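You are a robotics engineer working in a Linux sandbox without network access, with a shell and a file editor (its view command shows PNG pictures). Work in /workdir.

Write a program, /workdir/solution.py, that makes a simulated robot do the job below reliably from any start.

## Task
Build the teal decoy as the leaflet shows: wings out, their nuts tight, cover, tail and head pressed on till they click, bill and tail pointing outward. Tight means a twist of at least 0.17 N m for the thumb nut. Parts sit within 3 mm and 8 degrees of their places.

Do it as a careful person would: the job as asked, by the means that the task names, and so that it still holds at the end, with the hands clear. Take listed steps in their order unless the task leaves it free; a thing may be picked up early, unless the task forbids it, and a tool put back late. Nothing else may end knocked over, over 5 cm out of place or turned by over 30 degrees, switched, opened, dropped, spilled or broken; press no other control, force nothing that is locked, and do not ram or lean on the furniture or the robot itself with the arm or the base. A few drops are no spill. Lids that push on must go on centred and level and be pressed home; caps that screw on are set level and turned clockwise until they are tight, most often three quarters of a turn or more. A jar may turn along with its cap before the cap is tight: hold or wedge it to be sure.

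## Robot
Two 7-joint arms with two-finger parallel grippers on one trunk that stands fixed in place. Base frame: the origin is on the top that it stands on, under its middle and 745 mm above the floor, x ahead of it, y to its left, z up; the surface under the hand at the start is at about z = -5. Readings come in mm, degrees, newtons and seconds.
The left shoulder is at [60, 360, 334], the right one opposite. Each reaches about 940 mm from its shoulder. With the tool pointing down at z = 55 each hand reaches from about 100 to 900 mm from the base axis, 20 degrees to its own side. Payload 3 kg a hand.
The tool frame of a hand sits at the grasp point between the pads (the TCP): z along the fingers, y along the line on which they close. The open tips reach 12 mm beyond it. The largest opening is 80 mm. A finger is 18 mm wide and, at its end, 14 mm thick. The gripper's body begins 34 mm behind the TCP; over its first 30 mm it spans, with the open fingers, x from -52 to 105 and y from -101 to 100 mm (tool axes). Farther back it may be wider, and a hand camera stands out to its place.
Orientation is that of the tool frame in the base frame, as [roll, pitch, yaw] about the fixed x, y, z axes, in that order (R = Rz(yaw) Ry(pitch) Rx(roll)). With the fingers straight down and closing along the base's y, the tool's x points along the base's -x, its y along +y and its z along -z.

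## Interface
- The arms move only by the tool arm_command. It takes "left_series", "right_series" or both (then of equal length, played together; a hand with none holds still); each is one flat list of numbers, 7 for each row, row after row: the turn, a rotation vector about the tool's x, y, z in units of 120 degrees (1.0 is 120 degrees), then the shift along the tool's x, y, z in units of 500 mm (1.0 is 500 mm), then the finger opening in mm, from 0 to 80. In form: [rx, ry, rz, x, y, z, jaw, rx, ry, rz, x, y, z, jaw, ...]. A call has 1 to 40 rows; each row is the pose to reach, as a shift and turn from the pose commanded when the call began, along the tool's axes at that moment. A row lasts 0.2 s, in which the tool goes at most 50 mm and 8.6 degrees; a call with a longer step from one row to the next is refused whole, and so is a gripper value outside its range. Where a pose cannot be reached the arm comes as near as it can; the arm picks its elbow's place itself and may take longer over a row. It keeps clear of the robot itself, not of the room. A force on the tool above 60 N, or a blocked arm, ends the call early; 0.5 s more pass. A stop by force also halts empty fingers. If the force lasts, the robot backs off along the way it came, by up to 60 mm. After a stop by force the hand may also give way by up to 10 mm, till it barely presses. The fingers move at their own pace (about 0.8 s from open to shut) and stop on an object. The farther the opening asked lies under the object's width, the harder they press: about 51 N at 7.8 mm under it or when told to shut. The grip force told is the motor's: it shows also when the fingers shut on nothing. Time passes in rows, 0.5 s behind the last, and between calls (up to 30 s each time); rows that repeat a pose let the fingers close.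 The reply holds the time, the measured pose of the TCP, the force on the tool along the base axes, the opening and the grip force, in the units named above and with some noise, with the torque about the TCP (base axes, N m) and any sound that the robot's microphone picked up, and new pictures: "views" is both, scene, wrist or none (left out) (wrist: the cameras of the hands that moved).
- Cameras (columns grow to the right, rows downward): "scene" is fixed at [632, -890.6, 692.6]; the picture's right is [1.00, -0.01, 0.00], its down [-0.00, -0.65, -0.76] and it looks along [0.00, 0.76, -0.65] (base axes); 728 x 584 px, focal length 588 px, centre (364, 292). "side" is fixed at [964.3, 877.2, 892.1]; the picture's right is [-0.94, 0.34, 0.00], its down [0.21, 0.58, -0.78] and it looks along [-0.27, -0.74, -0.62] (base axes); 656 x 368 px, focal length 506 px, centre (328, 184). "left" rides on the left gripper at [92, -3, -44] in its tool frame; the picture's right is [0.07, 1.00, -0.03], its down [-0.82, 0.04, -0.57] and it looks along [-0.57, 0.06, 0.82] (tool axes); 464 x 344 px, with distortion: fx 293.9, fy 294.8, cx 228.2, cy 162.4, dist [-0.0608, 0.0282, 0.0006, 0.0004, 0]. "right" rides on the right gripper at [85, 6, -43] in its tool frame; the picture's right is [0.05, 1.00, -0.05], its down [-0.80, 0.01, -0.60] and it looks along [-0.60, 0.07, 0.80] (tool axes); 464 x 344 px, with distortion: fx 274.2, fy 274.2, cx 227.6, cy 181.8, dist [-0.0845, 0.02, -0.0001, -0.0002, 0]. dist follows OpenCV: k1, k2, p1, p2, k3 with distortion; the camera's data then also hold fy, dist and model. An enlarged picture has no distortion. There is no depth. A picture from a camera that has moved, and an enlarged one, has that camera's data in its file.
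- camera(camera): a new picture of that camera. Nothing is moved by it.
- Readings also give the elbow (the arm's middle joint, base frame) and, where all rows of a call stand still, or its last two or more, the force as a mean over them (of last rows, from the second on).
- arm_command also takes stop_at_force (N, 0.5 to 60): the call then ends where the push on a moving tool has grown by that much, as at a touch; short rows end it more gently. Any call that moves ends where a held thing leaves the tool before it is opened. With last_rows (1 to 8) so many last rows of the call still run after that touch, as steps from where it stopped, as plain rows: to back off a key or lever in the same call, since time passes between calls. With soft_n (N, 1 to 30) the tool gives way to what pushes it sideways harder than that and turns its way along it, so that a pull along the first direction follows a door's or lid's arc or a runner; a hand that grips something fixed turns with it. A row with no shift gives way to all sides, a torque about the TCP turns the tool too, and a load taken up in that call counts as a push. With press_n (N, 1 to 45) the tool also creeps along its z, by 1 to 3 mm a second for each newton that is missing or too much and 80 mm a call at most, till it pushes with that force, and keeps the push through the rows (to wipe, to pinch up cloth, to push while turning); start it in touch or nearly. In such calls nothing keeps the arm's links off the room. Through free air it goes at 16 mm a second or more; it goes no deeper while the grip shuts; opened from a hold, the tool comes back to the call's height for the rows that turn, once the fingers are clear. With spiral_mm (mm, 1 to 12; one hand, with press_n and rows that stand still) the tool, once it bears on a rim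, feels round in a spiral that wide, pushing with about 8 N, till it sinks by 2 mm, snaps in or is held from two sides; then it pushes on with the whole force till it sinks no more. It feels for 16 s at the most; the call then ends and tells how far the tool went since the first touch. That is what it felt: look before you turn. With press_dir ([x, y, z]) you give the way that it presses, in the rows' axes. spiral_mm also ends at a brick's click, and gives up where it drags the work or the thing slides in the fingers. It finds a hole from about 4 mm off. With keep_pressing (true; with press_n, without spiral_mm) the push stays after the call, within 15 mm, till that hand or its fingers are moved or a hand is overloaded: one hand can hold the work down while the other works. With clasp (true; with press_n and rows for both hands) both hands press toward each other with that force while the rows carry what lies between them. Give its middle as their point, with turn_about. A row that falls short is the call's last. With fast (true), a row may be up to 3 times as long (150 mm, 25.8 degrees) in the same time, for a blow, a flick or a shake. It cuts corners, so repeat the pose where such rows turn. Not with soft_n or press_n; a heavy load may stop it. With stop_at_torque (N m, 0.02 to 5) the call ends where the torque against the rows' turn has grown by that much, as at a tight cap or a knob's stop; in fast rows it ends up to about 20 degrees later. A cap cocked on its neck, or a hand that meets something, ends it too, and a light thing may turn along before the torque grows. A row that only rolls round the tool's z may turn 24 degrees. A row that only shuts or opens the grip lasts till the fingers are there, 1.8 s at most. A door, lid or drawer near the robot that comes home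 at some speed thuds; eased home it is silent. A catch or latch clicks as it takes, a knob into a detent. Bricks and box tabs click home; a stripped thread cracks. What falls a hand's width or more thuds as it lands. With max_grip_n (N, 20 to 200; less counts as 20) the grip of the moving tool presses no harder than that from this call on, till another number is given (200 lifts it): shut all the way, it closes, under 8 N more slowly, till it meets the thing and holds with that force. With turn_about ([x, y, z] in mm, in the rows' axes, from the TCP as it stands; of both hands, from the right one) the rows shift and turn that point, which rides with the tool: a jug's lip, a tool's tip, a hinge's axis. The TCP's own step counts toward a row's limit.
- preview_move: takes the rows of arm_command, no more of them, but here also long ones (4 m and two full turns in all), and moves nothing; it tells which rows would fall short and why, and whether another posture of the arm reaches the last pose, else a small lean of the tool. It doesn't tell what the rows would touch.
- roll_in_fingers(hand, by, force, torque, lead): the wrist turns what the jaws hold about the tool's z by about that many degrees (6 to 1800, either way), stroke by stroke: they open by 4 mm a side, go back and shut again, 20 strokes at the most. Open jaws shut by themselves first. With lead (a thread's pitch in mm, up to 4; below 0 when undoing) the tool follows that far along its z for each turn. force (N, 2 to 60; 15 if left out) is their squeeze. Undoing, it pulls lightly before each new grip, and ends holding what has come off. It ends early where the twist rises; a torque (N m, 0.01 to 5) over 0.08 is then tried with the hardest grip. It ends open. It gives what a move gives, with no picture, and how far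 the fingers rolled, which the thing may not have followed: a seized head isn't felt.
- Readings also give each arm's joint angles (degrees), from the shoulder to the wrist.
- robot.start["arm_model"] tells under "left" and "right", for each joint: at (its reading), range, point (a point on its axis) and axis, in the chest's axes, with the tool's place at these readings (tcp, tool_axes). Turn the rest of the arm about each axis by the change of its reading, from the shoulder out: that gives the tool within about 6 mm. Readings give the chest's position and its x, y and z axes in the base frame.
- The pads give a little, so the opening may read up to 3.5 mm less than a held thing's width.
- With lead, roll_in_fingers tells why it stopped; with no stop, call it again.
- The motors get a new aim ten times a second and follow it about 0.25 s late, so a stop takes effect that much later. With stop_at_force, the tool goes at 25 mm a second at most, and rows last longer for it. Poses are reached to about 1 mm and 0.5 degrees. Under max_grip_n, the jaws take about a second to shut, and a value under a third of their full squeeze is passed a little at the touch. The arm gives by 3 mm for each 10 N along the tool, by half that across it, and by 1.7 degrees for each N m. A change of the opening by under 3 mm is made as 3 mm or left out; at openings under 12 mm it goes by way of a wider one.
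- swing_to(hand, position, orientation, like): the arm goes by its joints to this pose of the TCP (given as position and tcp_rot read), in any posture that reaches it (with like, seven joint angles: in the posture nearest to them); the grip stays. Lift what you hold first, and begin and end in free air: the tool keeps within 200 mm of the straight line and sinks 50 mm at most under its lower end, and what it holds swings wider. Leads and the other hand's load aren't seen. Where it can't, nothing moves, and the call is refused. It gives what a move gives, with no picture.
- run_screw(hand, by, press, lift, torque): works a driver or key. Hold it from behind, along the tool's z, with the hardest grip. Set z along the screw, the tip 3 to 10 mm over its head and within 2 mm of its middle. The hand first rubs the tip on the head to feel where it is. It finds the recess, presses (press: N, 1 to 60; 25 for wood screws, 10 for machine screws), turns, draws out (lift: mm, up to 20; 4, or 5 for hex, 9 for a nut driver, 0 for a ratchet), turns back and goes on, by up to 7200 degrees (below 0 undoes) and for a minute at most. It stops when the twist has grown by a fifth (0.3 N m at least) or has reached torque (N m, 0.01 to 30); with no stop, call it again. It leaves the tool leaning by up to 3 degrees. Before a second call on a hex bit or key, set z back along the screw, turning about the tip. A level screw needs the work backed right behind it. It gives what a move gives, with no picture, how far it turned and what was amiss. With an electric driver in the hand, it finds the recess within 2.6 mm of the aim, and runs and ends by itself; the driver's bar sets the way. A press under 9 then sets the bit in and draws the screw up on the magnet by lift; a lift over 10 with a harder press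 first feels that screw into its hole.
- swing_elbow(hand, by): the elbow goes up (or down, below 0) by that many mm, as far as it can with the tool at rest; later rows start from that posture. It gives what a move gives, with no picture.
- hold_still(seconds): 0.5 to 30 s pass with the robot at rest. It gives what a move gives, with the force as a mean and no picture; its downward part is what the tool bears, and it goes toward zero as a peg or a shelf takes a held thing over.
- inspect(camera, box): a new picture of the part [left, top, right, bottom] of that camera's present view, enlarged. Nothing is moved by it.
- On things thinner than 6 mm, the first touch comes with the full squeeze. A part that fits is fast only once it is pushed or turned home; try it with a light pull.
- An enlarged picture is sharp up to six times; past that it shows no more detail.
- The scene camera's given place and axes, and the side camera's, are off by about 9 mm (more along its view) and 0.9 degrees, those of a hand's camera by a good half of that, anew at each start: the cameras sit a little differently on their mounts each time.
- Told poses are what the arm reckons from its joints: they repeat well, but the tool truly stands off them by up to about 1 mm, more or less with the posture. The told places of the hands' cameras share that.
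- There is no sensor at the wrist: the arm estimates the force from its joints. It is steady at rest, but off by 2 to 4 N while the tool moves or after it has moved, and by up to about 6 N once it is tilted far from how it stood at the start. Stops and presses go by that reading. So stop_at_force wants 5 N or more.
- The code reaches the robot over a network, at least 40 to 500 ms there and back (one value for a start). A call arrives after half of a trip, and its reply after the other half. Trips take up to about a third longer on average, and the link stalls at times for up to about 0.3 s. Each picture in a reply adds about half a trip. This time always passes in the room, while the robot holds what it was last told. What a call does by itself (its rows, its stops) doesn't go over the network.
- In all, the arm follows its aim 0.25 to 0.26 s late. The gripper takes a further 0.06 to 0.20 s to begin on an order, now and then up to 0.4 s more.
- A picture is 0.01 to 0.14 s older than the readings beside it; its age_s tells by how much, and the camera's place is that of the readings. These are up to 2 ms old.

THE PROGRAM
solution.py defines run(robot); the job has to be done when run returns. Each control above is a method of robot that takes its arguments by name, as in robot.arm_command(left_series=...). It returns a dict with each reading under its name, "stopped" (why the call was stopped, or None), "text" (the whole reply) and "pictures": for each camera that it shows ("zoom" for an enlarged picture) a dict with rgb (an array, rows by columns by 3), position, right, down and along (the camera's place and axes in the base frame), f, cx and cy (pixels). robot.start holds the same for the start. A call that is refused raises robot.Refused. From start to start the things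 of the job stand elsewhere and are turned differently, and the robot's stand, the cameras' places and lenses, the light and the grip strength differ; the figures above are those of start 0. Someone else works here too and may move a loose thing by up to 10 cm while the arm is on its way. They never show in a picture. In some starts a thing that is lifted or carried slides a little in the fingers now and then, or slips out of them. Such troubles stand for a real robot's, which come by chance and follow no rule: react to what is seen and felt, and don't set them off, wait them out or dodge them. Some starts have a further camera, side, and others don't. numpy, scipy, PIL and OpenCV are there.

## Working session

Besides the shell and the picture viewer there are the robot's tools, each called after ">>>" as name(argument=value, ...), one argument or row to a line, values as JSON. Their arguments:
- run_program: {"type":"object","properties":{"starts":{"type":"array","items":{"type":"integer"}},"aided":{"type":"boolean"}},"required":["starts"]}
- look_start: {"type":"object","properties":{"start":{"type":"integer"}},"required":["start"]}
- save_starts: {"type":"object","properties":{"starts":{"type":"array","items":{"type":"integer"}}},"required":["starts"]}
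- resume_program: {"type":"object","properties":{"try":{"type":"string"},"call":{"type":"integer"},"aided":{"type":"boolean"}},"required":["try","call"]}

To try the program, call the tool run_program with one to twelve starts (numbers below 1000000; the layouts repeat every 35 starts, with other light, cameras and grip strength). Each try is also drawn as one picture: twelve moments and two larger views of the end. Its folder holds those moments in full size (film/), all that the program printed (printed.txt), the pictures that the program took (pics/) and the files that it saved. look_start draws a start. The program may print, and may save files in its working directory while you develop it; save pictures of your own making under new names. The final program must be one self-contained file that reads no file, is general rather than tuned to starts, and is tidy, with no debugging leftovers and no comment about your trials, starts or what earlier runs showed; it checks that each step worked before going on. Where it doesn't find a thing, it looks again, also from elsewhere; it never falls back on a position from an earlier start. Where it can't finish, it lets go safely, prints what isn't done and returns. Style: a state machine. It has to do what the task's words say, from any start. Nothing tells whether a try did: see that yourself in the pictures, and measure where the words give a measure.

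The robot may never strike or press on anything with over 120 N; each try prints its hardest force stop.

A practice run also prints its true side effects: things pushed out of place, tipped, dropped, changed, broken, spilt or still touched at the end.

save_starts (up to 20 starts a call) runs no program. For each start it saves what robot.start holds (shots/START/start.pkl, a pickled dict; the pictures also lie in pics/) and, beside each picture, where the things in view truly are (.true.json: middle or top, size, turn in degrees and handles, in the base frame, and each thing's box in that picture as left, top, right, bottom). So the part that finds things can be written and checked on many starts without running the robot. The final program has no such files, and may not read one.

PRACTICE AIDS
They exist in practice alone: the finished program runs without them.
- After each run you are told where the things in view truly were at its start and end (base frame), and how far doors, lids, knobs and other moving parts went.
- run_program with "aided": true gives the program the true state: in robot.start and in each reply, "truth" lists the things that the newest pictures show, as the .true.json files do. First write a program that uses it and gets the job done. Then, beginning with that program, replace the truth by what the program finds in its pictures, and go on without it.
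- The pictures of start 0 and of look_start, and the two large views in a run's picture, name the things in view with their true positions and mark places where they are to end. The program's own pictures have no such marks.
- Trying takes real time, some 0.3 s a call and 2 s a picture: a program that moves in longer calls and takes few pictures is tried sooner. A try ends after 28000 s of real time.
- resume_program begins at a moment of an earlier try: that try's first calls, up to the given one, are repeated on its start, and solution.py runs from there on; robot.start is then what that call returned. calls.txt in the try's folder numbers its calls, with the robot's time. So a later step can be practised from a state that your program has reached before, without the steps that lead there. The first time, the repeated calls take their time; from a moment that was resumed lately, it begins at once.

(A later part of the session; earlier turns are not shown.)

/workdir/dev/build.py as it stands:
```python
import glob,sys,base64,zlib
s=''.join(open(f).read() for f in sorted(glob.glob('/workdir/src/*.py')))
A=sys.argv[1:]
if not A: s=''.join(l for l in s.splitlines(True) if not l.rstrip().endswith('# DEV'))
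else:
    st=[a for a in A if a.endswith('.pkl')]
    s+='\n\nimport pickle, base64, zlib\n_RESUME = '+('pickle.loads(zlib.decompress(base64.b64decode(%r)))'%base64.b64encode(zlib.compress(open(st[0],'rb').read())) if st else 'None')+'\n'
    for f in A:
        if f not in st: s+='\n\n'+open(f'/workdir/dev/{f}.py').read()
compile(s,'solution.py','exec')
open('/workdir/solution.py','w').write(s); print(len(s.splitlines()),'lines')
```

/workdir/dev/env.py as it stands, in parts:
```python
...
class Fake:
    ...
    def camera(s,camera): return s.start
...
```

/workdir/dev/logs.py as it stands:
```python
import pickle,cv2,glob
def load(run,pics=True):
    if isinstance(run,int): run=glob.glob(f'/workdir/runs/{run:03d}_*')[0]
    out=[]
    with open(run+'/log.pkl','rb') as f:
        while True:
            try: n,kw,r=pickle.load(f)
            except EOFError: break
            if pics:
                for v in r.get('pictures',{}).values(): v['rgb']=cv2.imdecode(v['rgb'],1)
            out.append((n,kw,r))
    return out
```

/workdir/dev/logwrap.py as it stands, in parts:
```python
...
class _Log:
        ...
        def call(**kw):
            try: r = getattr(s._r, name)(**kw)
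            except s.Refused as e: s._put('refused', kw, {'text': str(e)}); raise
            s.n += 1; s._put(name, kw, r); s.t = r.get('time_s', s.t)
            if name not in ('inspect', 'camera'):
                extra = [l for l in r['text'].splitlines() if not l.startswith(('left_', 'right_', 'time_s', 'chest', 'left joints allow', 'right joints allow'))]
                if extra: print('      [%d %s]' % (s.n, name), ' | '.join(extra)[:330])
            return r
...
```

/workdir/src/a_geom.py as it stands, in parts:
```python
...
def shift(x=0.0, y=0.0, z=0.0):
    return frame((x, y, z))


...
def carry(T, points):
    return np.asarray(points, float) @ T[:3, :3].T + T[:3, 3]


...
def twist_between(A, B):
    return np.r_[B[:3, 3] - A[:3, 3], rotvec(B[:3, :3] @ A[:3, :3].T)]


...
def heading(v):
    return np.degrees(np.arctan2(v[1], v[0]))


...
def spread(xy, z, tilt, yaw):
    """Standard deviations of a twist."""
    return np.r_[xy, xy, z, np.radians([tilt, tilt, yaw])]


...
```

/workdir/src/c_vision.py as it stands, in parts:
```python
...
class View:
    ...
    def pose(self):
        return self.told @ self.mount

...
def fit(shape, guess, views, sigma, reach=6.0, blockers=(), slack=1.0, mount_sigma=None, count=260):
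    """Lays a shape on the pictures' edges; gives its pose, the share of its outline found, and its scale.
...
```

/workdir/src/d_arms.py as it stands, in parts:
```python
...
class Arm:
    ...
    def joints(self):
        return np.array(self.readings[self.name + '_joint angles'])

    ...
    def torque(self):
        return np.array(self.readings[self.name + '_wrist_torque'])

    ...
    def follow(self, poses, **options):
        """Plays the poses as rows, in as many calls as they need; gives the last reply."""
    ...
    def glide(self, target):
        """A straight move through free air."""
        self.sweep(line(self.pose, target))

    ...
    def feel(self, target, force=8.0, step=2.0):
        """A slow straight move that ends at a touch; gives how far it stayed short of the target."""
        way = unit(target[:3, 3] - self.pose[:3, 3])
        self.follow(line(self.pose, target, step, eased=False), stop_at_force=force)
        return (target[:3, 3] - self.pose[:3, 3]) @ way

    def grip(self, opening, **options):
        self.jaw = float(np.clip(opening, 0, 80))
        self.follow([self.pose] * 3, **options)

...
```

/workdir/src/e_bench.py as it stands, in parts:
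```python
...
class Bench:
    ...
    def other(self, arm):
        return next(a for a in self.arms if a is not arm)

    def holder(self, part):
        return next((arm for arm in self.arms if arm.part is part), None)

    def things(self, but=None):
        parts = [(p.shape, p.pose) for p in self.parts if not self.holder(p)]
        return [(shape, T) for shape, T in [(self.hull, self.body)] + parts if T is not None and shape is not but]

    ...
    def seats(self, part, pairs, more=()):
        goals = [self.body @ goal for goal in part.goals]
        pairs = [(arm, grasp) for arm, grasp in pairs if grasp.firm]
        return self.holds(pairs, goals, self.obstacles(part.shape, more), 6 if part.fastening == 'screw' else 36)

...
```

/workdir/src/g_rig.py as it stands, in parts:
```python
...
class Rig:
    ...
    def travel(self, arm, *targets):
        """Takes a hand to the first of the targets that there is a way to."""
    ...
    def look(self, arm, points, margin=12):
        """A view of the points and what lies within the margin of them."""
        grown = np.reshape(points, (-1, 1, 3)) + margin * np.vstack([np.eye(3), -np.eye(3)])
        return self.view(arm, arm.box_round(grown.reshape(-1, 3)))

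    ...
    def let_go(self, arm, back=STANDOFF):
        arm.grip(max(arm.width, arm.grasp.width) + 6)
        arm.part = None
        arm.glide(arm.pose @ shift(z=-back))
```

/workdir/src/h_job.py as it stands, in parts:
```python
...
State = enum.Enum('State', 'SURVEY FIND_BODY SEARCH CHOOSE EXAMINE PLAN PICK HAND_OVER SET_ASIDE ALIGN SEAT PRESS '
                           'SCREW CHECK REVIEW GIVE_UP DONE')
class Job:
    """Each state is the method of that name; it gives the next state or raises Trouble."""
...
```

View /workdir/runs/014_start20/film.png

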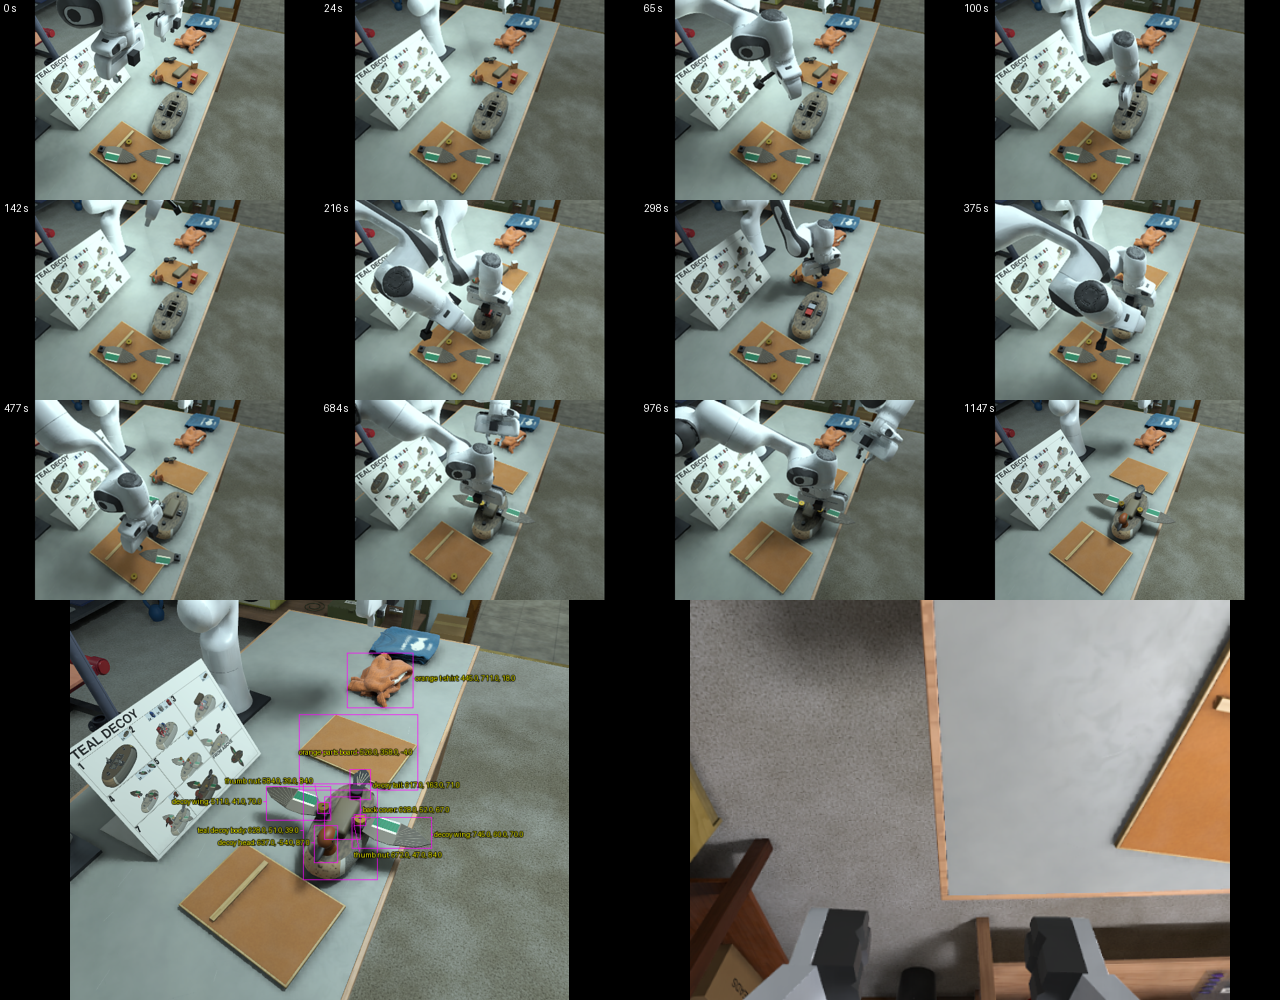

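```bash
cd /workdir && for s in 14 4; do echo == $s; sed -n '/^ALIGN right nut/,$p' runs/014_start$s/out.txt | grep -v "stopped in row.*as was asked\|^CHOOSE\|^EXAM\|^PLAN\|^PICK\|examined\|last look\|^ALIGN\|^CHECK" | cut -c1-200; done; grep -B1 -A3 "^HAND_OVER\|^SET_A" runs/014_start14/out.txt runs/014_start4/out.txt -h | cut -c1-150 | grep -v "^--\|body merit"
```

```text
== 14
   body merit 0.57 [-0.38 -0.39  0.08  0.01 -0.    0.1 ]
   body merit 0.63 [-0.79  0.11  0.11 -0.01  0.01 -0.12]
   held merit 0.72 0.72 [ 0.02  0.69 -0.25 -0.46 -0.36 -0.  ]
SEAT right nut  #251 t=584
   short 4.7 [ 0.1 -0.7  0.3] [0.1  0.15 0.28] [-0.23  0.06  4.74]
      [253 roll_in_fingers] fingers rolled: 1090.0 | strokes: 7
   roll [ 0.5 -0.5  0.6] [ 0.57 -1.74  1.74] 36.5
      [254 roll_in_fingers] fingers rolled: 725.0 | strokes: 7 | stopped: the twist at the wrist rose to the torque asked for
   roll [ 0.5 -0.7  0.7] [ 0.77 -3.64 -0.16] 37.0
   body merit 0.64 [ 0.7  -1.26  0.29  0.01  0.   -2.61]
   body merit 0.62 [ 1.05 -1.98  0.04 -0.01  0.01 -2.46]
   check 0.71 [-0.05 -0.04 -0.33 -0.36 -0.53 -0.14]
   plan False [('right', 0.7, 6.5, 0), ('right', 0.9, 4.6, 0)]
   took 23.0 24.098656741676923 [ 0.5 -0.4  0. ] (1.001774708887992, 0.2642883602205967)
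   body merit 0.65 [ 1.02 -2.14  0.24  0.   -0.01 -2.56]
   body merit 0.63 [ 0.6  -1.55  0.06  0.02  0.01 -2.56]
   held merit 0.68 0.69 [ 0.11  0.52 -0.18  0.19 -0.06 -0.  ]
SEAT left nut  #274 t=762
   short 4.2 [-0.4 -1.2  0. ] [ 0.12 -0.01  0.16] [-0.54  0.47  4.16]
      [276 roll_in_fingers] fingers rolled: 1080.0 | strokes: 7
   roll [-0.8 -0.1  0.1] [-0.24 -1.63  1.46] 37.2
      [277 roll_in_fingers] fingers rolled: 724.0 | strokes: 7 | stopped: the twist at the wrist rose to the torque asked for
   roll [ 0.4  0.6 -1.3] [ 0.36 -1.93 -0.84] 37.0
   body merit 0.63 [-0.27  0.26 -0.1  -0.01  0.02  0.37]
   body merit 0.67 [ 0.08 -0.46  0.06 -0.01 -0.    0.39]
   check 0.71 [ 0.13 -0.12 -0.35  0.05  0.13  0.25]
   plan False [('left', 1.2, 6.7, 0), ('left', 1.8, 4.0, 0)]
   took 29.5 32.417216794815666 [1.  0.7 0.8] (0.628761307894534, 0.22517992979511886)
   body merit 0.46 [-0.47 -0.53 -0.01 -0.    0.    0.19]
   body merit 0.61 [ 1.2  -0.4   0.04  0.   -0.    0.28]
   held merit 0.44 0.65 [ 1.35 -0.37 -0.24  0.   -0.17  5.79]
SEAT tail  #297 t=944
   short 1.3 [0.1 0.9 1.1] [0.02 0.03 0.08] [0.1  0.21 1.3 ]
   press [-1.1  1.4  4.9] [0.3  0.01 1.2 ] 29.5
   press [-2.4  2.6 11. ] [ 0.3  -0.29  1.2 ] 29.5
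   press [-3.9  4.5 15.7] [ 0.3  -0.29  1.1 ] 29.5
   press [-6.5  6.6 22.8] [ 0.3  -0.29  1.  ] 29.5
   press [-7.4  7.  25.2] [ 0.5  -0.59 -0.5 ] 29.5
   press [-6.7  6.9 25.9] [ 1.1  -1.29 -2.3 ] 29.5
   press [-7.4  5.6 29. ] [ 1.   -0.99 -3.2 ] 29.5
   press [-8.9  6.8 33.4] [ 1.   -0.99 -3.2 ] 29.5
   body merit 0.50 [ 0.41 -0.51 -0.23  0.   -0.    0.2 ]
   body merit 0.55 [ 1.91 -0.2  -0.01  0.   -0.    0.57]
   check 0.67 [ 0.39  0.78  1.61  0.05 -0.25 -0.89]
   plan False [('left', 1.2, 15.6, 11), ('right', 0.3, 25.3, 72), ('right', 0.3, 25.3, 0)]
   took 35.8 35.944281759849076 [1.5 2.  1.6] (0.7341657109332413, 0.33399364381704)
HAND_OVER head  #323 t=990
   held merit 0.63 0.63 [ 0.26  0.15  0.22 -0.17 -0.23 -0.37]
   took 33.4 36.844793030612834 [ 1.  -3.4 -0.8] (0.8374667640827922, 0.2778104392662147)
   body merit 0.63 [ 0.62  0.35 -0.18 -0.01  0.    0.62]
   body merit 0.61 [ 0.78  0.91 -0.14  0.01  0.02  0.62]
   held merit 0.62 0.62 [ 0.36  0.25 -0.1   0.49  0.05 -0.08]
SEAT head  #340 t=1045
   short 8.2 [-0.3 -1.1  2. ] [0.08 0.12 0.09] [0.22 0.43 8.17]
   press [-1.4 -2.2  4.9] [0.12 0.33 7.67] 33.4
   press [-2.2 -2.9  8. ] [0.12 0.33 6.97] 33.4
   press [-2.6 -3.4  9.9] [0.42 0.63 5.17] 33.4
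   press [-2.4 -3.  13.6] [0.42 0.63 4.87] 33.4
   press [-2.3 -2.7 16.4] [0.52 1.13 4.57] 33.4
   press [-1.7 -2.1 19.3] [0.82 2.13 3.77] 33.4
   press [-1.4 -1.8 22.9] [1.32 2.73 3.07] 33.4
   press [-1.8 -2.  24.2] [1.52 3.23 2.67] 33.4
   body merit 0.61 [0.16 0.55 0.04 0.   0.01 0.05]
   body merit 0.63 [ 0.17 -0.09  0.05 -0.01  0.   -0.07]
   check 0.58 [ 0.14  0.09  4.49  0.03 -1.86 -0.69]
REVIEW head  #354 t=1063
== 4
   body merit 0.63 [-0.88 -0.36 -0.06  0.   -0.   -0.07]
   body merit 0.58 [-0.15  0.86 -0.2   0.    0.   -0.13]
   held merit 0.72 0.72 [-0.06 -0.11 -0.03  0.09 -0.31  0.01]
SEAT right nut  #250 t=658
   short 4.6 [0.6 0.8 2.7] [-0.19  0.18  0.1 ] [ 0.1  -0.15  4.62]
      [252 roll_in_fingers] fingers rolled: 1060.0 | strokes: 7
   roll [ 1.9  0.2 -0.7] [-0.   -0.85  2.12] 36.0
      [253 roll_in_fingers] fingers rolled: 749.0 | strokes: 7 | stopped: the twist at the wrist rose to the torque asked for
   roll [ 0.4  1.2 -0.8] [-0.1  -1.15  1.62] 36.6
   body merit 0.61 [ 0.71  1.7  -0.1  -0.01 -0.   -0.17]
   body merit 0.58 [ 0.22  0.23  0.08 -0.    0.    0.  ]
   check 0.67 [-0.16 -0.04 -0.25 -0.21 -0.35  0.25]
   plan False [('right', 0.7, 7.6, 0), ('right', 2.0, 1.2, 0)]
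   took 22.6 24.173767724946824 [-2.1  1.3  0.6] (0.6487190404670092, 0.34893999239799317)
   body merit 0.63 [ 0.2   0.1  -0.13  0.    0.01 -0.07]
   body merit 0.63 [ 0.76  0.77 -0.45 -0.    0.    0.11]
   held merit 0.72 0.73 [ 0.02  0.05 -0.11 -0.04 -0.17  0.  ]
SEAT left nut  #273 t=843
   short 4.9 [-0.8  1.6  2.1] [-0.27 -0.08 -0.16] [ 0.02 -0.08  4.85]
      [275 roll_in_fingers] fingers rolled: 1070.0 | strokes: 7
   roll [-1.3  1.  -1.2] [-0.18 -0.78  1.55] 36.0
      [276 roll_in_fingers] fingers rolled: 756.0 | strokes: 7 | stopped: the twist at the wrist rose to the torque asked for
   roll [-0.5 -0.9 -0.9] [-0.28 -1.48  0.45] 35.8
   body merit 0.66 [-0.13 -0.22 -0.03 -0.01 -0.03  0.48]
   body merit 0.68 [-0.66 -1.39 -0.06  0.   -0.    0.4 ]
   check 0.79 [-0.16  0.05 -0.17  0.16  0.2  -0.36]
   plan False [('left', 0.8, 6.3, 0), ('left', 1.3, 4.0, 0)]
   took 29.8 30.74329554568104 [ 3.1  0.1 -0.5] (1.1810742277707162, 0.29164967948660836)
   body merit 0.49 [ 0.05 -0.48  0.01 -0.   -0.   -0.05]
   body merit 0.63 [-0.97 -0.61 -0.11 -0.   -0.    0.31]
   held merit 0.63 0.63 [ 0.    0.27  0.03  0.15 -0.02  0.1 ]
SEAT tail  #298 t=1033
   short 1.4 [3.2 0.1 1.7] [0.06 0.34 0.08] [ 0.   -0.52  1.38]
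   press [2.1 1.5 5.2] [ 0.1  -0.52  1.28] 29.8
   press [-1.   3.6 12. ] [ 0.2  -0.42  1.18] 29.8
   press [-2.8  5.  16.3] [ 0.2  -0.52  1.08] 29.8
   press [-5.5  7.1 22.7] [ 0.2  -0.52  1.08] 29.8
   press [-7.   8.2 26.9] [ 0.2  -0.52  0.88] 29.8
      [305 arm_command] heard: snap
   press [-8.9 10.2 29.6] [ 0.1  -0.42  0.18] 29.8
   press [-10.7  11.6  35.5] [ 0.2  -0.52  0.18] 30.0
   press [-13.4  13.5  41.7] [ 0.4  -0.72  0.18] 30.0
   body merit 0.60 [ 0.55 -0.66  0.16 -0.   -0.    0.2 ]
   body merit 0.63 [-0.62 -0.58 -0.14 -0.   -0.    0.31]
   check 0.63 [ 0.04  0.33  0.11  0.12 -0.06 -0.24]
   plan False [('right', 0.6, 12.7, 0), ('right', 0.3, 25.3, 0)]
   took 33.2 36.95963132482029 [ 0.4 -0.4  2.4] (0.8423920809706567, 0.3689665130358554)
   body merit 0.55 [-0.44 -1.36 -0.12 -0.   -0.    0.54]
   body merit 0.60 [ 0.21 -0.7  -0.17  0.02  0.01  0.43]
   held merit 0.63 0.63 [ 0.04 -0.1   0.1   0.02  0.17 -0.11]
SEAT head  #329 t=1110
   short 7.0 [ 0.5 -0.6 -0.3] [-0.15  0.14  0.24] [ 0.   -0.12  6.97]
   press [-0.9 -2.1  5.6] [ 0.1  -0.02  6.97] 33.2
   press [-1.4 -3.3  9.3] [0.1  0.08 6.57] 33.2
   press [-2.4 -5.  13. ] [0.   0.38 5.77] 33.2
   press [-3.6 -6.6 18.1] [0.1  0.38 4.77] 33.2
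   press [-4.1 -7.2 20.1] [0.2  0.48 3.67] 33.2
   press [-5.5 -8.8 26.9] [0.2  0.58 3.67] 33.2
   press [-6.2 -8.7 27.8] [0.2  0.58 2.17] 33.2
      [338 arm_command] heard: snap
   press [-6.8 -9.4 28.9] [0.2  0.68 0.07] 33.2
   body merit 0.62 [ 0.64  0.78 -0.02  0.   -0.   -0.28]
   body merit 0.54 [ 0.04  0.22  0.02 -0.   -0.   -0.01]
   check 0.57 [ 0.33 -0.58  0.16 -0.93 -0.27  0.01]
REVIEW head  #343 t=1131
   took 24.0 24.9700374941245 [-0.3  0.9  1.4] (0.2620707162114569, 0.3807707749449023)
HAND_OVER receiver  #117 t=279
   held merit 0.81 0.80 [-0.71 -0.03  0.92  0.12 -0.38 -0.29]
   took 24.0 24.9700374941245 [ 3.3 -3.5 -0.4] (0.5489498322235281, 0.41561392044133955)
ALIGN receiver  #128 t=314
   took 24.2 24.510220950998107 [ 0.1 -0.6 -0.9] (0.6883091675949663, 0.1309708618336613)
SET_ASIDE left wing  #183 t=430
CHOOSE left wing  #187 t=442
EXAMINE right wing  #187 t=442
   examined 0.77 [ 508.41 -135.71   12.87] 0.7
   took 35.8 35.944281759849076 [1.5 2.  1.6] (0.7341657109332413, 0.33399364381704)
HAND_OVER head  #323 t=990
   held merit 0.63 0.63 [ 0.26  0.15  0.22 -0.17 -0.23 -0.37]
   took 33.4 36.844793030612834 [ 1.  -3.4 -0.8] (0.8374667640827922, 0.2778104392662147)
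ALIGN head  #335 t=1030
   took 13.6 13.486540283411935 [ 1.5 -1.3  0.8] (0.28543060745485177, 0.19685777938826068)
SET_ASIDE receiver  #117 t=301
      [120 arm_command] stopped in row 16 (left hand): the force on the tool changed by as much as was asked; the commanded pose now lies on the row's
CHOOSE receiver  #122 t=319
EXAMINE receiver  #122 t=319
   took 13.6 13.486540283411934 [ 1.3  1.3 -0.7] (0.6875098608017376, 0.4921246695948204)
HAND_OVER receiver  #135 t=357
   held merit 0.81 0.81 [-1.21  0.6  -0.07 -0.28 -0.18  0.18]
   took 24.0 25.04786440740745 [ 2.9 -0.8  0.2] (1.2302154207590572, 0.26148128620676553)
ALIGN receiver  #146 t=389
```

```bash
cd /workdir && python3 - <<'E'
import sys; sys.path.insert(0,'dev')
from logs import load
L=load('runs/014_start20',False)
print(L[0][2]['arm_model']['right']['range'])
for i in (226,233,257):
    for t in L[i][2]['truth']:
        if 'nut' in t['name'] or 'body' in t['name']: print(i,{k:v for k,v in t.items() if k not in('box','boxes')})
for i in (227,228,229,230,231,252,253,254,255):
    n,kw,r=L[i]; print(i,n,r.get('time_s'),r.get('right_tcp_rot'),r.get('right_joint angles'),r.get('right_wrist_torque'),r.get("right joints allow a turn about the tool's z of"), [k for k in r if not k.startswith(('left_','right_','chest'))] if i==231 else '')
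E
ls runs/014_start20 runs/014_start14
```

```text
[[-164.0, 164.0], [-99.0, 99.0], [-164.0, 164.0], [6.0, 174.0], [-164.0, 164.0], [-33.0, 179.0], [-209.0, 119.0]]
226 {'name': 'teal decoy body', 'centre': [627.0, 52.0, 39.0], 'size': [275.0, 134.0, 98.0], 'yaw': 95.0, 'tilt': 0, 'foot_top_z': [-10.0, 88.0]}
226 {'name': 'thumb nut', 'centre': [640.0, -277.0, 9.0], 'size': [25.0, 25.0, 15.0], 'yaw': 164.0, 'tilt': 0, 'foot_top_z': [1.0, 16.0]}
226 {'name': 'thumb nut', 'centre': [584.0, 41.0, 124.0], 'size': [25.0, 25.0, 15.0], 'yaw': -98.0, 'tilt': 0, 'foot_top_z': [117.0, 132.0]}
233 {'name': 'teal decoy body', 'centre': [627.0, 52.0, 39.0], 'size': [275.0, 134.0, 98.0], 'yaw': 96.0, 'tilt': 0, 'foot_top_z': [-10.0, 88.0]}
233 {'name': 'thumb nut', 'centre': [640.0, -277.0, 9.0], 'size': [25.0, 25.0, 15.0], 'yaw': 164.0, 'tilt': 0, 'foot_top_z': [1.0, 16.0]}
233 {'name': 'thumb nut', 'centre': [584.0, 39.0, 84.0], 'size': [25.0, 25.0, 15.0], 'yaw': 33.0, 'tilt': 0, 'foot_top_z': [77.0, 91.0]}
257 {'name': 'teal decoy body', 'centre': [628.0, 50.0, 39.0], 'size': [275.0, 134.0, 98.0], 'yaw': 94.0, 'tilt': 0, 'foot_top_z': [-10.0, 88.0]}
257 {'name': 'thumb nut', 'centre': [673.0, 46.0, 84.0], 'size': [25.0, 25.0, 15.0], 'yaw': -59.0, 'tilt': 0, 'foot_top_z': [77.0, 91.0]}
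257 {'name': 'thumb nut', 'centre': [584.0, 40.0, 84.0], 'size': [25.0, 25.0, 15.0], 'yaw': 31.0, 'tilt': 0, 'foot_top_z': [77.0, 91.0]}
227 arm_command 555.1 [179.7, -0.6, -85.0] [32.9, 33.8, 4.9, 101.4, -4.2, 45.6, -55.1] [0.14, 0.18, 0.02] [200.0, -180.0] 
228 arm_command 559.1 [179.7, -0.5, -85.0] [32.9, 36.7, 4.8, 101.3, -4.7, 42.8, -54.8] [0.01, -0.02, 0.03] [200.0, -180.0] 
229 roll_in_fingers 622.4 [179.9, 0.2, 94.3] [51.1, 37.7, -15.2, 101.6, 13.4, 42.5, 114.8] [-0.15, 0.03, -0.06] None 
230 roll_in_fingers 683.9 [-179.8, 0.1, 93.7] [48.5, 37.5, -12.5, 101.3, 11.3, 42.6, 116.5] [-0.04, -0.03, 0.05] None 
231 roll_in_fingers 733.3 [-179.9, -0.6, -179.7] [33.2, 36.8, 4.3, 101.4, -3.5, 42.4, 38.9] [-0.14, 0.06, 0.05] None ['stopped', 'text', 'time_s', 'fingers rolled', 'strokes', 'truth', 'pictures']
252 arm_command 782.5 [-179.9, -0.4, -113.8] [26.2, 49.8, 10.1, 78.0, -10.0, 53.2, -27.5] [-0.05, -0.16, -0.07] [170.0, -200.0] 
253 roll_in_fingers 844.7 [-179.3, 0.3, 95.7] [43.1, 50.7, -13.0, 77.0, 12.4, 54.4, 111.6] [-0.17, 0.1, -0.06] None 
254 roll_in_fingers 906.8 [-179.8, 0.4, 104.8] [42.0, 50.2, -11.3, 77.9, 10.4, 53.3, 103.6] [0.02, 0.05, 0.06] None 
255 roll_in_fingers 976.4 [-179.7, 0.1, 99.4] [43.0, 50.4, -12.8, 78.0, 12.3, 53.2, 107.8] [-0.02, -0.07, 0.02] None 
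runs/014_start14:
calls.txt
film
film.png
log.pkl
out.txt
pics
printed.txt
solution.py
state_107.pkl
state_139.pkl
state_172.pkl
state_187.pkl
state_211.pkl
state_235.pkl
state_258.pkl
state_281.pkl
state_311.pkl
state_354.pkl
state_63.pkl
state_85.pkl

runs/014_start20:
calls.txt
film
film.png
log.pkl
out.txt
pics
printed.txt
solution.py
state_108.pkl
state_130.pkl
state_160.pkl
state_187.pkl
state_211.pkl
state_235.pkl
state_259.pkl
state_290.pkl
state_330.pkl
state_65.pkl
state_86.pkl
```

```bash
cd /workdir && cat > dev/exp_nut.py <<'E'
def _seat(self):
    rig, part = self.rig, self.part
    arm = self.bench.holder(part); other = self.bench.other(arm)
    target = self.bench.body @ self.goal @ arm.grasp.pose
    short = arm.feel(shift(z=-8) @ target) - 8
    def tell(tag, r=None, pic=True):
        s = ''
        if pic:
            t = self.robot.camera(camera=arm.name)['truth']
            n = min([x for x in t if 'nut' in x['name']], key=lambda x: np.linalg.norm(x['centre'] - target[:3, 3]))
            b = [x for x in t if 'body' in x['name']][0]
            s = 'nut %s z %s tilt %s body %s' % (n['yaw'], n['centre'][2], n['tilt'], b['yaw'])
        print('X', tag, 'j7 %.0f yaw %.1f' % (arm.joints[6], heading(arm.pose[:3, 0])), arm.force, 'tz %.2f' % arm.torque[2], twist_between(target, arm.pose)[:3], arm.width, s, 'STOP' if r and r['stopped'] else '')
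    tell('touch')
    def roll(by, step=22, lead=0, **kw):
        n = int(abs(by) / step) + 1
        rows = [np.r_[0, 0, by * k / n / 120, 0, 0, lead * by * k / n / 360 / 500, arm.jaw] for k in range(1, n + 1)]
        return arm.call('arm_command', **{arm.name + '_series': np.ravel(rows).tolist()}, **kw)
    total = 0
    for k in range(9):
        j = arm.joints[6]
        r = roll(95 - j, stop_at_torque=0.15); total += arm.joints[6] - j
        tell('stroke %.0f' % total, r)
        arm.grip(31)
        roll(-180 - arm.joints[6])
        arm.follow([shift(z=max(short - total / 360, 0) - (arm.pose[2, 3] - target[2, 3])) @ arm.pose])
        arm.grip(0)
        tell('regrip')
        if r['stopped'] and total > 1000: break
    for k in range(12):
        roll(3); tell('inc')
    roll(-1); tell('back')
    arm.follow([arm.pose] * 10, press_n=25, keep_pressing=True); tell('pressed')
    for k in range(10):
        r = roll(3, step=1, press_n=25, keep_pressing=True); tell('incp')
        if abs(arm.torque[2]) > 0.8 or r.get('heard'): break
    rig.let_go(arm); tell('end')
    return State.DONE
Job.seat = _seat
E
python3 dev/build.py exp_nut logwrap runs/014_start20/state_211.pkl
```

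```text
1632 lines
```

>>> resume_program(
  try="014_start20",
  call=211,
  aided=true,
)

```text
start 20: the program ran to its end; ended at 681 s after 120 calls; force stops 0; side effects: none; picture: runs/015_start20/film.png
truly, at the start (base frame, mm): teal decoy body middle [627.0, 53.0, 39.0], turned 95.0 degrees; decoy battery pack middle [628.0, 327.0, 31.0], turned 179.0 degrees; wing motor middle [580.0, 450.0, 25.0], turned 132.0 degrees; remote receiver middle [575.0, 258.0, 20.0], turned 143.0 degrees; decoy wing middle [527.0, -234.0, 8.0], turned -74.0 degrees; decoy wing middle [680.0, -153.0, 2.0], turned -71.0 degrees; back cover middle [529.0, 367.0, 14.0], turned -99.0 degrees; thumb nut middle [640.0, -277.0, 9.0], turned 164.0 degrees; thumb nut middle [536.0, -163.0, 9.0], turned -125.0 degrees; decoy tail middle [427.0, 435.0, 18.0], turned 18.0 degrees; decoy head middle [433.0, 259.0, 19.0], turned -55.0 degrees; orange parts board middle [526.0, 358.0, -4.0], turned 87.0 degrees; wing board middle [567.0, -196.0, -2.0], turned 84.0 degrees; decoy leaflet middle [194.0, -8.0, 123.0], turned 91.0 degrees
truly, at the end (base frame, mm): teal decoy body middle [628.0, 52.0, 39.0], turned 96.0 degrees; decoy battery pack middle [631.0, 24.0, 44.0], turned 96.0 degrees; wing motor middle [627.0, 60.0, 50.0], turned 96.0 degrees; remote receiver middle [624.0, 90.0, 55.0], turned 96.0 degrees; decoy wing middle [511.0, 39.0, 66.0], turned 96.0 degrees; decoy wing middle [744.0, 64.0, 66.0], turned 96.0 degrees; back cover middle [628.0, 53.0, 67.0], turned -84.0 degrees; thumb nut middle [640.0, -277.0, 9.0], turned 164.0 degrees; thumb nut middle [584.0, 39.0, 86.0], turned -164.0 degrees; decoy tail middle [427.0, 435.0, 18.0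], turned 18.0 degrees; decoy head middle [433.0, 259.0, 18.0], turned -55.0 degrees; wing board middle [567.0, -196.0, -2.0], turned 84.0 degrees; orange parts board middle [526.0, 358.0, -4.0], turned 87.0 degrees; decoy leaflet middle [194.0, -8.0, 123.0], turned 91.0 degrees
troubles 0 | X end j7 -115 yaw -16.5 [-0.6  0.3 -1.8] tz 0.02 [-0.11 -0.97 31.03] 31.2 nut -164.0 z 86.0 tilt 0 body 96.0 | real 231 cpu 5
```

```bash
cd /workdir && cat runs/015_start20/out.txt | cut -c1-170 | sed -n '8,60p'
```

```text
   last look 0.82 [-0.08 -0.25  0.24 -0.03 -0.01 -0.27]
   took 23.1 24.707053837600814 [-3.   0.8  0.3] (0.6778152361684404, 0.3723248215763604)
ALIGN right nut  #223 t=540
   body merit 0.52 [-0.45 -0.37  0.14 -0.01  0.01  0.05]
   body merit 0.54 [-1.4   0.44  0.06  0.01  0.01  0.19]
   held merit 0.65 0.65 [-0.1   0.46 -0.51 -0.08 -0.4  -0.  ]
SEAT right nut  #229 t=558
      [230 arm_command] stopped in row 17 (right hand): the force on the tool changed by as much as was asked; the commanded pose now lies on the row's line, as far along
X touch j7 -55 yaw -84.8 [0.1 0.2 1.8] tz 0.13 [-0.31  0.03  6.33] 23.1 nut -98.0 z 90.0 tilt 0 body 95.0 
X stroke 135 j7 80 yaw 125.2 [-0.4  2.6  0. ] tz 0.06 [-0.01  0.03  6.13] 23.1 nut 112.0 z 90.0 tilt 0 body 96.0 
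X regrip j7 -153 yaw 24.9 [-0.5 -0.1 -1.2] tz 0.05 [ 0.09 -0.47  6.13] 23.3 nut 112.0 z 90.0 tilt 0 body 96.0 
X stroke 358 j7 70 yaw 136.2 [-2.   1.1  0.3] tz 0.04 [ 0.39 -0.57  6.13] 23.3 nut -136.0 z 89.0 tilt 0 body 96.0 
X regrip j7 -154 yaw 25.5 [-0.4  0.4 -0.4] tz 0.14 [ 0.49 -0.17  5.53] 23.1 nut -137.0 z 89.0 tilt 0 body 96.0 
X stroke 581 j7 69 yaw 136.7 [0.5 1.5 2.3] tz 0.14 [0.19 0.23 5.43] 23.1 nut -26.0 z 89.0 tilt 0 body 96.0 
X regrip j7 -154 yaw 25.9 [0.4 1.4 0.3] tz 0.02 [ 0.59 -0.47  4.53] 23.3 nut -26.0 z 89.0 tilt 0 body 96.0 
X stroke 805 j7 70 yaw 136.4 [ 0.7 -0.7  0.4] tz 0.08 [ 0.39 -0.57  4.23] 23.3 nut 84.0 z 88.0 tilt 0 body 96.0 
X regrip j7 -154 yaw 26.0 [ 1.1 -0.5  2.6] tz 0.04 [ 0.49 -0.37  3.83] 23.1 nut 84.0 z 88.0 tilt 0 body 96.0 
X stroke 1028 j7 69 yaw 137.0 [-0.8  0.1  0.1] tz 0.04 [ 0.09 -0.47  3.53] 23.1 nut -165.0 z 87.0 tilt 0 body 96.0 
X regrip j7 -154 yaw 26.3 [0.  2.4 1.2] tz 0.04 [ 0.29 -0.77  3.73] 23.1 nut -165.0 z 87.0 tilt 0 body 96.0 
X stroke 1251 j7 69 yaw 137.2 [-1.   1.1  2.1] tz -0.05 [ 0.29 -0.77  3.43] 23.1 nut -54.0 z 87.0 tilt 0 body 96.0 
X regrip j7 -154 yaw 25.8 [1.5 0.7 0.6] tz -0.05 [ 0.19 -0.87  2.63] 23.3 nut -54.0 z 87.0 tilt 0 body 96.0 
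      [274 arm_command] stopped in row 3 (right hand): the torque grew by the amount asked; the commanded pose is now the measured one
X stroke 1285 j7 -120 yaw -11.7 [-0.2  0.8  1.6] tz 0.11 [ 0.29 -0.97  2.53] 23.3 nut -92.0 z 87.0 tilt 0 body 96.0 STOP
X regrip j7 -174 yaw 48.4 [ 1.2  0.8 -1.6] tz 0.06 [ 0.09 -0.97  3.03] 23.3 nut -92.0 z 87.0 tilt 0 body 96.0 
X inc j7 -171 yaw 45.4 [ 0.6 -0.9 -1.6] tz 0.04 [ 0.09 -0.87  3.03] 23.3 nut -95.0 z 87.0 tilt 0 body 96.0 
X inc j7 -168 yaw 42.2 [ 1.  -0.7 -1.6] tz -0.02 [ 0.09 -0.87  3.03] 23.3 nut -98.0 z 87.0 tilt 0 body 96.0 
X inc j7 -165 yaw 39.3 [ 0.8  0.  -0.9] tz -0.03 [ 0.09 -0.87  3.03] 23.3 nut -101.0 z 87.0 tilt 0 body 96.0 
X inc j7 -163 yaw 36.6 [ 0.   0.  -0.1] tz -0.01 [ 0.09 -0.87  3.03] 23.3 nut -103.0 z 87.0 tilt 0 body 96.0 
X inc j7 -160 yaw 33.3 [0.1 0.1 0. ] tz -0.05 [ 0.09 -0.87  3.03] 23.3 nut -107.0 z 87.0 tilt 0 body 96.0 
X inc j7 -157 yaw 30.6 [1.1 0.4 0.6] tz 0.06 [ 0.09 -0.87  3.03] 23.3 nut -110.0 z 87.0 tilt 0 body 96.0 
X inc j7 -154 yaw 27.4 [1.4 1.3 0.8] tz 0.03 [ 0.09 -0.87  3.03] 23.3 nut -113.0 z 87.0 tilt 0 body 96.0 
X inc j7 -152 yaw 24.2 [0.9 1.3 0.8] tz 0.12 [ 0.09 -0.87  3.03] 23.3 nut -116.0 z 87.0 tilt 0 body 96.0 
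X inc j7 -149 yaw 21.4 [0.  1.4 0.9] tz 0.04 [ 0.09 -0.87  3.03] 23.3 nut -119.0 z 86.0 tilt 0 body 96.0 
X inc j7 -146 yaw 18.5 [-0.3  1.6  0.2] tz -0.02 [ 0.09 -0.87  3.03] 23.3 nut -122.0 z 86.0 tilt 0 body 96.0 
X inc j7 -143 yaw 15.2 [ 0.2  2.  -0.4] tz 0.05 [ 0.09 -0.87  2.93] 23.3 nut -125.0 z 86.0 tilt 0 body 96.0 
X inc j7 -141 yaw 12.4 [ 0.2  0.4 -0.7] tz -0.03 [ 0.09 -0.87  2.93] 23.3 nut -128.0 z 86.0 tilt 0 body 96.0 
X back j7 -142 yaw 13.4 [-0.2  1.6 -0.6] tz 0.05 [ 0.09 -0.87  2.93] 23.3 nut -127.0 z 86.0 tilt 0 body 96.0 
X pressed j7 -142 yaw 13.5 [-6.6 -5.8 24.2] tz 0.16 [ 1.69 -0.57 -0.87] 23.1 nut -133.0 z 86.0 tilt 0 body 96.0 
X incp j7 -139 yaw 10.6 [-7.5 -6.4 25.8] tz 0.20 [ 1.79 -0.67 -1.07] 23.1 nut -136.0 z 86.0 tilt 0 body 96.0 
X incp j7 -136 yaw 7.3 [-8.7 -6.4 25.3] tz 0.12 [ 1.89 -0.67 -1.07] 23.1 nut -139.0 z 86.0 tilt 0 body 96.0 
X incp j7 -134 yaw 4.6 [-7.7 -8.6 24.1] tz 0.08 [ 1.89 -0.77 -1.17] 23.1 nut -142.0 z 86.0 tilt 0 body 96.0 
X incp j7 -131 yaw 1.6 [-9.1 -9.5 25.2] tz 0.15 [ 1.99 -0.77 -1.17] 23.1 nut -145.0 z 86.0 tilt 0 body 96.0 
X incp j7 -128 yaw -1.8 [-9.1 -7.1 26.1] tz 0.05 [ 1.99 -0.87 -1.17] 23.1 nut -149.0 z 86.0 tilt 0 body 96.0 
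X incp j7 -125 yaw -4.6 [-8.3 -8.5 26.3] tz -0.01 [ 1.99 -0.97 -1.27] 23.1 nut -151.0 z 86.0 tilt 0 body 96.0 
X incp j7 -122 yaw -7.6 [-7.9 -8.9 24.3] tz -0.02 [ 1.99 -0.97 -1.27] 23.1 nut -155.0 z 86.0 tilt 0 body 96.0 
X incp j7 -120 yaw -10.3 [-7.  -8.  24.7] tz 0.03 [ 1.99 -1.07 -1.27] 23.1 nut -157.0 z 86.0 tilt 0 body 96.0 
X incp j7 -117 yaw -13.7 [-8.6 -8.4 25. ] tz 0.08 [ 1.99 -1.07 -1.27] 23.1 nut -161.0 z 86.0 tilt 0 body 96.0 
X incp j7 -114 yaw -16.5 [-7.3 -6.9 23.8] tz 0.04 [ 1.89 -1.17 -1.27] 23.1 nut -164.0 z 86.0 tilt 0 body 96.0 
X end j7 -115 yaw -16.5 [-0.6  0.3 -1.8] tz 0.02 [-0.11 -0.97 31.03] 31.2 nut -164.0 z 86.0 tilt 0 body 96.0 
```

```bash
cd /workdir && cat > dev/exp_nut.py <<'E'
def _choose(self):
    rig, bench = self.rig, self.bench
    arm = rig.arms[1]
    for part, sign in ((bench.parts[7], -1), (bench.parts[6], 1)):
        h = bench.seats(part, [(arm, g) for g in part.grasps])[0]
        arm.jaw = 34
        rig.travel(arm, shift(z=45) @ h.pose @ h.grasp.pose)
        v = rig.look(arm, carry(h.pose, part.shape.corners), 25)
        T, m, _ = fit(part.shape, h.pose, [v], spread(3, 0.2, 0.1, 0.1), 6, bench.things(part.shape))
        target = T @ h.grasp.pose
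        arm.glide(shift(z=20) @ target); arm.feel(target); arm.grip(0)
        def tell(tag, n=6):
            t = self.robot.camera(camera=arm.name)['truth']
            nn = min([x for x in t if 'nut' in x['name']], key=lambda x: np.linalg.norm(x['centre'] - target[:3, 3]))
            b = [x for x in t if 'body' in x['name']][0]
            tz = []
            for _ in range(n): arm.call('hold_still', seconds=0.5); tz.append(arm.torque[2])
            print('X', tag, 'yaw %.1f' % heading(arm.pose[:3, 0]), arm.force, 'tz %.2f sd %.2f' % (np.mean(tz), np.std(tz)), twist_between(target, arm.pose)[:3], 'nut %s z %s body %s' % (nn['yaw'], nn['centre'][2], b['yaw']))
            return np.mean(tz)
        def roll(by, step=22, lead=0, **kw):
            n = int(abs(by) / step) + 1
            rows = [np.r_[0, 0, by * k / n / 120, 0, 0, lead * by * k / n / 360 / 500, arm.jaw] for k in range(1, n + 1)]
            return arm.call('arm_command', **{arm.name + '_series': np.ravel(rows).tolist()}, **kw)
        tell('grip')
        if sign > 0:
            for k in range(6): roll(1); tell('free')
        arm.follow([arm.pose] * 10, press_n=30, keep_pressing=True); tell('pressed')
        for k in range(22 if sign > 0 else 8):
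            r = roll(sign * (1 if k < 4 else 3), step=1, press_n=30, keep_pressing=True)
            if abs(tell('incp')) > 1.2 or r.get('heard'): break
        arm.grip(31); arm.glide(shift(z=45) @ arm.pose); tell('end')
    return State.DONE
Job.choose = _choose
E
python3 dev/build.py exp_nut logwrap runs/014_start20/state_259.pkl
```

```text
1626 lines
```

>>> resume_program(
  try="014_start20",
  call=259,
  aided=true,
)

```text
start 20: the program ran to its end; ended at 1392 s after 348 calls; force stops 0; side effects: the hand isn't clear of td nut port; picture: runs/016_start20/film.png
truly, at the start (base frame, mm): teal decoy body middle [627.0, 53.0, 39.0], turned 95.0 degrees; decoy battery pack middle [628.0, 327.0, 31.0], turned 179.0 degrees; wing motor middle [580.0, 450.0, 25.0], turned 132.0 degrees; remote receiver middle [575.0, 258.0, 20.0], turned 143.0 degrees; decoy wing middle [527.0, -234.0, 8.0], turned -74.0 degrees; decoy wing middle [680.0, -153.0, 2.0], turned -71.0 degrees; back cover middle [529.0, 367.0, 14.0], turned -99.0 degrees; thumb nut middle [640.0, -277.0, 9.0], turned 164.0 degrees; thumb nut middle [536.0, -163.0, 9.0], turned -125.0 degrees; decoy tail middle [427.0, 435.0, 18.0], turned 18.0 degrees; decoy head middle [433.0, 259.0, 19.0], turned -55.0 degrees; orange parts board middle [526.0, 358.0, -4.0], turned 87.0 degrees; wing board middle [567.0, -196.0, -2.0], turned 84.0 degrees; decoy leaflet middle [194.0, -8.0, 123.0], turned 91.0 degrees
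truly, at the end (base frame, mm): teal decoy body middle [628.0, 51.0, 39.0], turned 95.0 degrees; decoy wing middle [512.0, 41.0, 70.0], turned 94.0 degrees; decoy wing middle [745.0, 60.0, 70.0], turned 95.0 degrees; back cover middle [628.0, 52.0, 67.0], turned -85.0 degrees; thumb nut middle [673.0, 47.0, 84.0], turned -41.0 degrees; thumb nut middle [585.0, 39.0, 84.0], turned 17.0 degrees; decoy tail middle [427.0, 435.0, 18.0], turned 18.0 degrees; decoy head middle [433.0, 259.0, 18.0], turned -55.0 degrees; wing board middle [567.0, -196.0, -2.0], turned 84.0 degrees; orange parts board middle [526.0, 358.0, -4.0], turned 87.0 degrees; decoy leaflet middle [194.0, -8.0, 123.0], turned 91.0 degrees
troubles 0 | X end yaw -147.5 [-0.6 -1.  -0.8] tz 0.06 sd 0.00 [ 0.95 -1.06 22.44] nut 17.0 z 84.0 body 95.0 | real 932 cpu 5
```

```bash
cd /workdir && cat runs/016_start20/out.txt | cut -c1-150
```

```text
SURVEY   #261 t=0
CHOOSE   #261 t=0
X grip yaw -113.8 [1.1 0.5 2.5] tz -0.01 sd 0.04 [-0.22 -0.55 -0.81] nut -59.0 z 84.0 body 94.0
X pressed yaw -113.8 [-8.6 -4.9 31. ] tz -0.01 sd 0.02 [ 0.98  0.85 -4.31] nut -58.0 z 84.0 body 94.0
X incp yaw -112.6 [-7.1 -4.7 28.5] tz -0.05 sd 0.02 [ 1.08  0.95 -4.31] nut -57.0 z 84.0 body 94.0
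X incp yaw -111.9 [-8.4 -5.2 29.7] tz -0.03 sd 0.02 [ 1.18  0.95 -4.31] nut -56.0 z 84.0 body 94.0
X incp yaw -110.6 [-8.3 -4.8 30.1] tz 0.00 sd 0.05 [ 1.28  1.15 -4.31] nut -55.0 z 84.0 body 94.0
X incp yaw -109.7 [-9.6 -5.4 29.7] tz 0.09 sd 0.04 [ 1.38  1.05 -4.61] nut -54.0 z 84.0 body 95.0
X incp yaw -106.7 [-7.2 -3.8 29.9] tz 0.13 sd 0.04 [ 1.38  1.15 -4.61] nut -51.0 z 84.0 body 95.0
X incp yaw -103.9 [-7.  -3.6 31.4] tz 0.03 sd 0.03 [ 1.48  1.15 -4.61] nut -48.0 z 84.0 body 95.0
X incp yaw -100.7 [-6.7 -3.8 31. ] tz 0.02 sd 0.01 [ 1.58  1.25 -4.61] nut -45.0 z 84.0 body 95.0
X incp yaw -97.6 [-5.9 -2.8 30.9] tz 0.06 sd 0.00 [ 1.58  1.25 -4.61] nut -41.0 z 84.0 body 95.0
X end yaw -97.6 [-0.1 -0.1 -0.4] tz 0.03 sd 0.00 [-1.02 -0.05 23.09] nut -41.0 z 84.0 body 95.0
X grip yaw -83.3 [-4.2 -1.8  3.3] tz 0.21 sd 0.05 [-0.75 -0.86 -0.56] nut 31.0 z 84.0 body 94.0
X free yaw -84.6 [-3.   0.2  2.8] tz 0.03 sd 0.10 [-1.25 -0.66 -0.46] nut 31.0 z 84.0 body 95.0
X free yaw -85.6 [-0.8  1.9  0.4] tz 0.02 sd 0.04 [-0.65 -1.06 -0.56] nut 32.0 z 84.0 body 95.0
X free yaw -86.7 [-0.3  2.4  0.3] tz -0.03 sd 0.09 [-0.85 -1.16 -0.56] nut 32.0 z 84.0 body 95.0
X free yaw -87.7 [-3.   2.7  0.7] tz -0.09 sd 0.05 [-0.45 -0.46 -0.46] nut 32.0 z 84.0 body 95.0
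X free yaw -88.7 [-1.3  1.2  0.8] tz -0.06 sd 0.11 [-0.45 -0.56 -0.56] nut 32.0 z 84.0 body 95.0
X free yaw -89.4 [-2.   0.8  1.5] tz -0.05 sd 0.07 [-0.45 -0.56 -0.56] nut 32.0 z 84.0 body 95.0
X pressed yaw -89.4 [-12.4  -6.8  30.2] tz 0.03 sd 0.05 [-0.45  0.64 -4.66] nut 32.0 z 84.0 body 95.0
X incp yaw -90.3 [-9.6 -5.3 27.9] tz 0.12 sd 0.09 [-0.45  0.74 -4.66] nut 31.0 z 84.0 body 95.0
X incp yaw -91.2 [-12.1  -6.   32.1] tz 0.11 sd 0.10 [-0.45  0.84 -4.66] nut 31.0 z 84.0 body 95.0
X incp yaw -92.3 [-10.6  -3.9  29. ] tz 0.05 sd 0.12 [-0.35  0.84 -4.66] nut 30.0 z 84.0 body 95.0
X incp yaw -93.2 [-11.3  -4.4  29.6] tz 0.12 sd 0.09 [-0.25  0.94 -4.66] nut 30.0 z 84.0 body 95.0
X incp yaw -96.3 [-8.9 -4.  28.1] tz 0.03 sd 0.11 [-0.25  1.34 -4.56] nut 27.0 z 84.0 body 95.0
X incp yaw -99.3 [-10.7  -5.6  30.9] tz 0.13 sd 0.09 [-0.15  1.64 -4.56] nut 26.0 z 84.0 body 95.0
X incp yaw -102.3 [-9.7 -4.6 29.5] tz 0.20 sd 0.10 [-0.05  1.84 -4.56] nut 24.0 z 84.0 body 95.0
X incp yaw -105.3 [-7.6 -4.4 29.6] tz 0.28 sd 0.10 [ 0.05  2.14 -4.66] nut 22.0 z 84.0 body 95.0
X incp yaw -108.3 [-7.5 -1.8 28.5] tz 0.09 sd 0.12 [ 0.25  2.54 -4.66] nut 21.0 z 84.0 body 95.0
X incp yaw -111.3 [-5.2 -0.7 27.9] tz 0.01 sd 0.08 [ 0.55  2.94 -4.56] nut 21.0 z 84.0 body 95.0
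X incp yaw -114.3 [-7.4 -1.5 29.5] tz 0.12 sd 0.11 [ 0.65  2.94 -4.56] nut 20.0 z 84.0 body 95.0
X incp yaw -117.6 [-7.1 -2.1 28.3] tz 0.07 sd 0.10 [ 0.85  3.04 -4.56] nut 19.0 z 84.0 body 95.0
X incp yaw -120.4 [-8.6 -2.4 31.6] tz 0.07 sd 0.12 [ 0.95  3.24 -4.46] nut 19.0 z 84.0 body 95.0
X incp yaw -123.7 [-7.1 -2.2 29.1] tz 0.04 sd 0.12 [ 1.25  3.34 -4.36] nut 19.0 z 84.0 body 95.0
X incp yaw -126.4 [-6.7 -0.7 30.5] tz 0.17 sd 0.07 [ 1.35  3.34 -4.46] nut 19.0 z 84.0 body 95.0
X incp yaw -129.4 [-6.8  0.2 30.7] tz 0.27 sd 0.13 [ 1.65  3.24 -4.56] nut 19.0 z 84.0 body 95.0
X incp yaw -132.2 [-5.9  1.4 29.9] tz 0.17 sd 0.11 [ 1.85  3.24 -4.76] nut 19.0 z 84.0 body 95.0
X incp yaw -135.3 [-2.4  0.4 28. ] tz 0.01 sd 0.14 [ 2.25  3.54 -4.76] nut 18.0 z 84.0 body 95.0
X incp yaw -138.4 [-0.7  0.5 30.6] tz -0.09 sd 0.07 [ 2.35  3.44 -4.86] nut 18.0 z 84.0 body 95.0
X incp yaw -141.4 [-1.9 -1.  31. ] tz 0.06 sd 0.11 [ 2.65  3.34 -4.86] nut 17.0 z 84.0 body 95.0
X incp yaw -144.5 [-1.1 -0.8 29.5] tz 0.01 sd 0.16 [ 3.15  3.54 -4.56] nut 17.0 z 84.0 body 95.0
X incp yaw -147.5 [-3.7 -1.5 31.4] tz 0.05 sd 0.18 [ 3.45  3.54 -4.56] nut 17.0 z 84.0 body 95.0
X end yaw -147.5 [-0.6 -1.  -0.8] tz 0.06 sd 0.00 [ 0.95 -1.06 22.44] nut 17.0 z 84.0 body 95.0
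```

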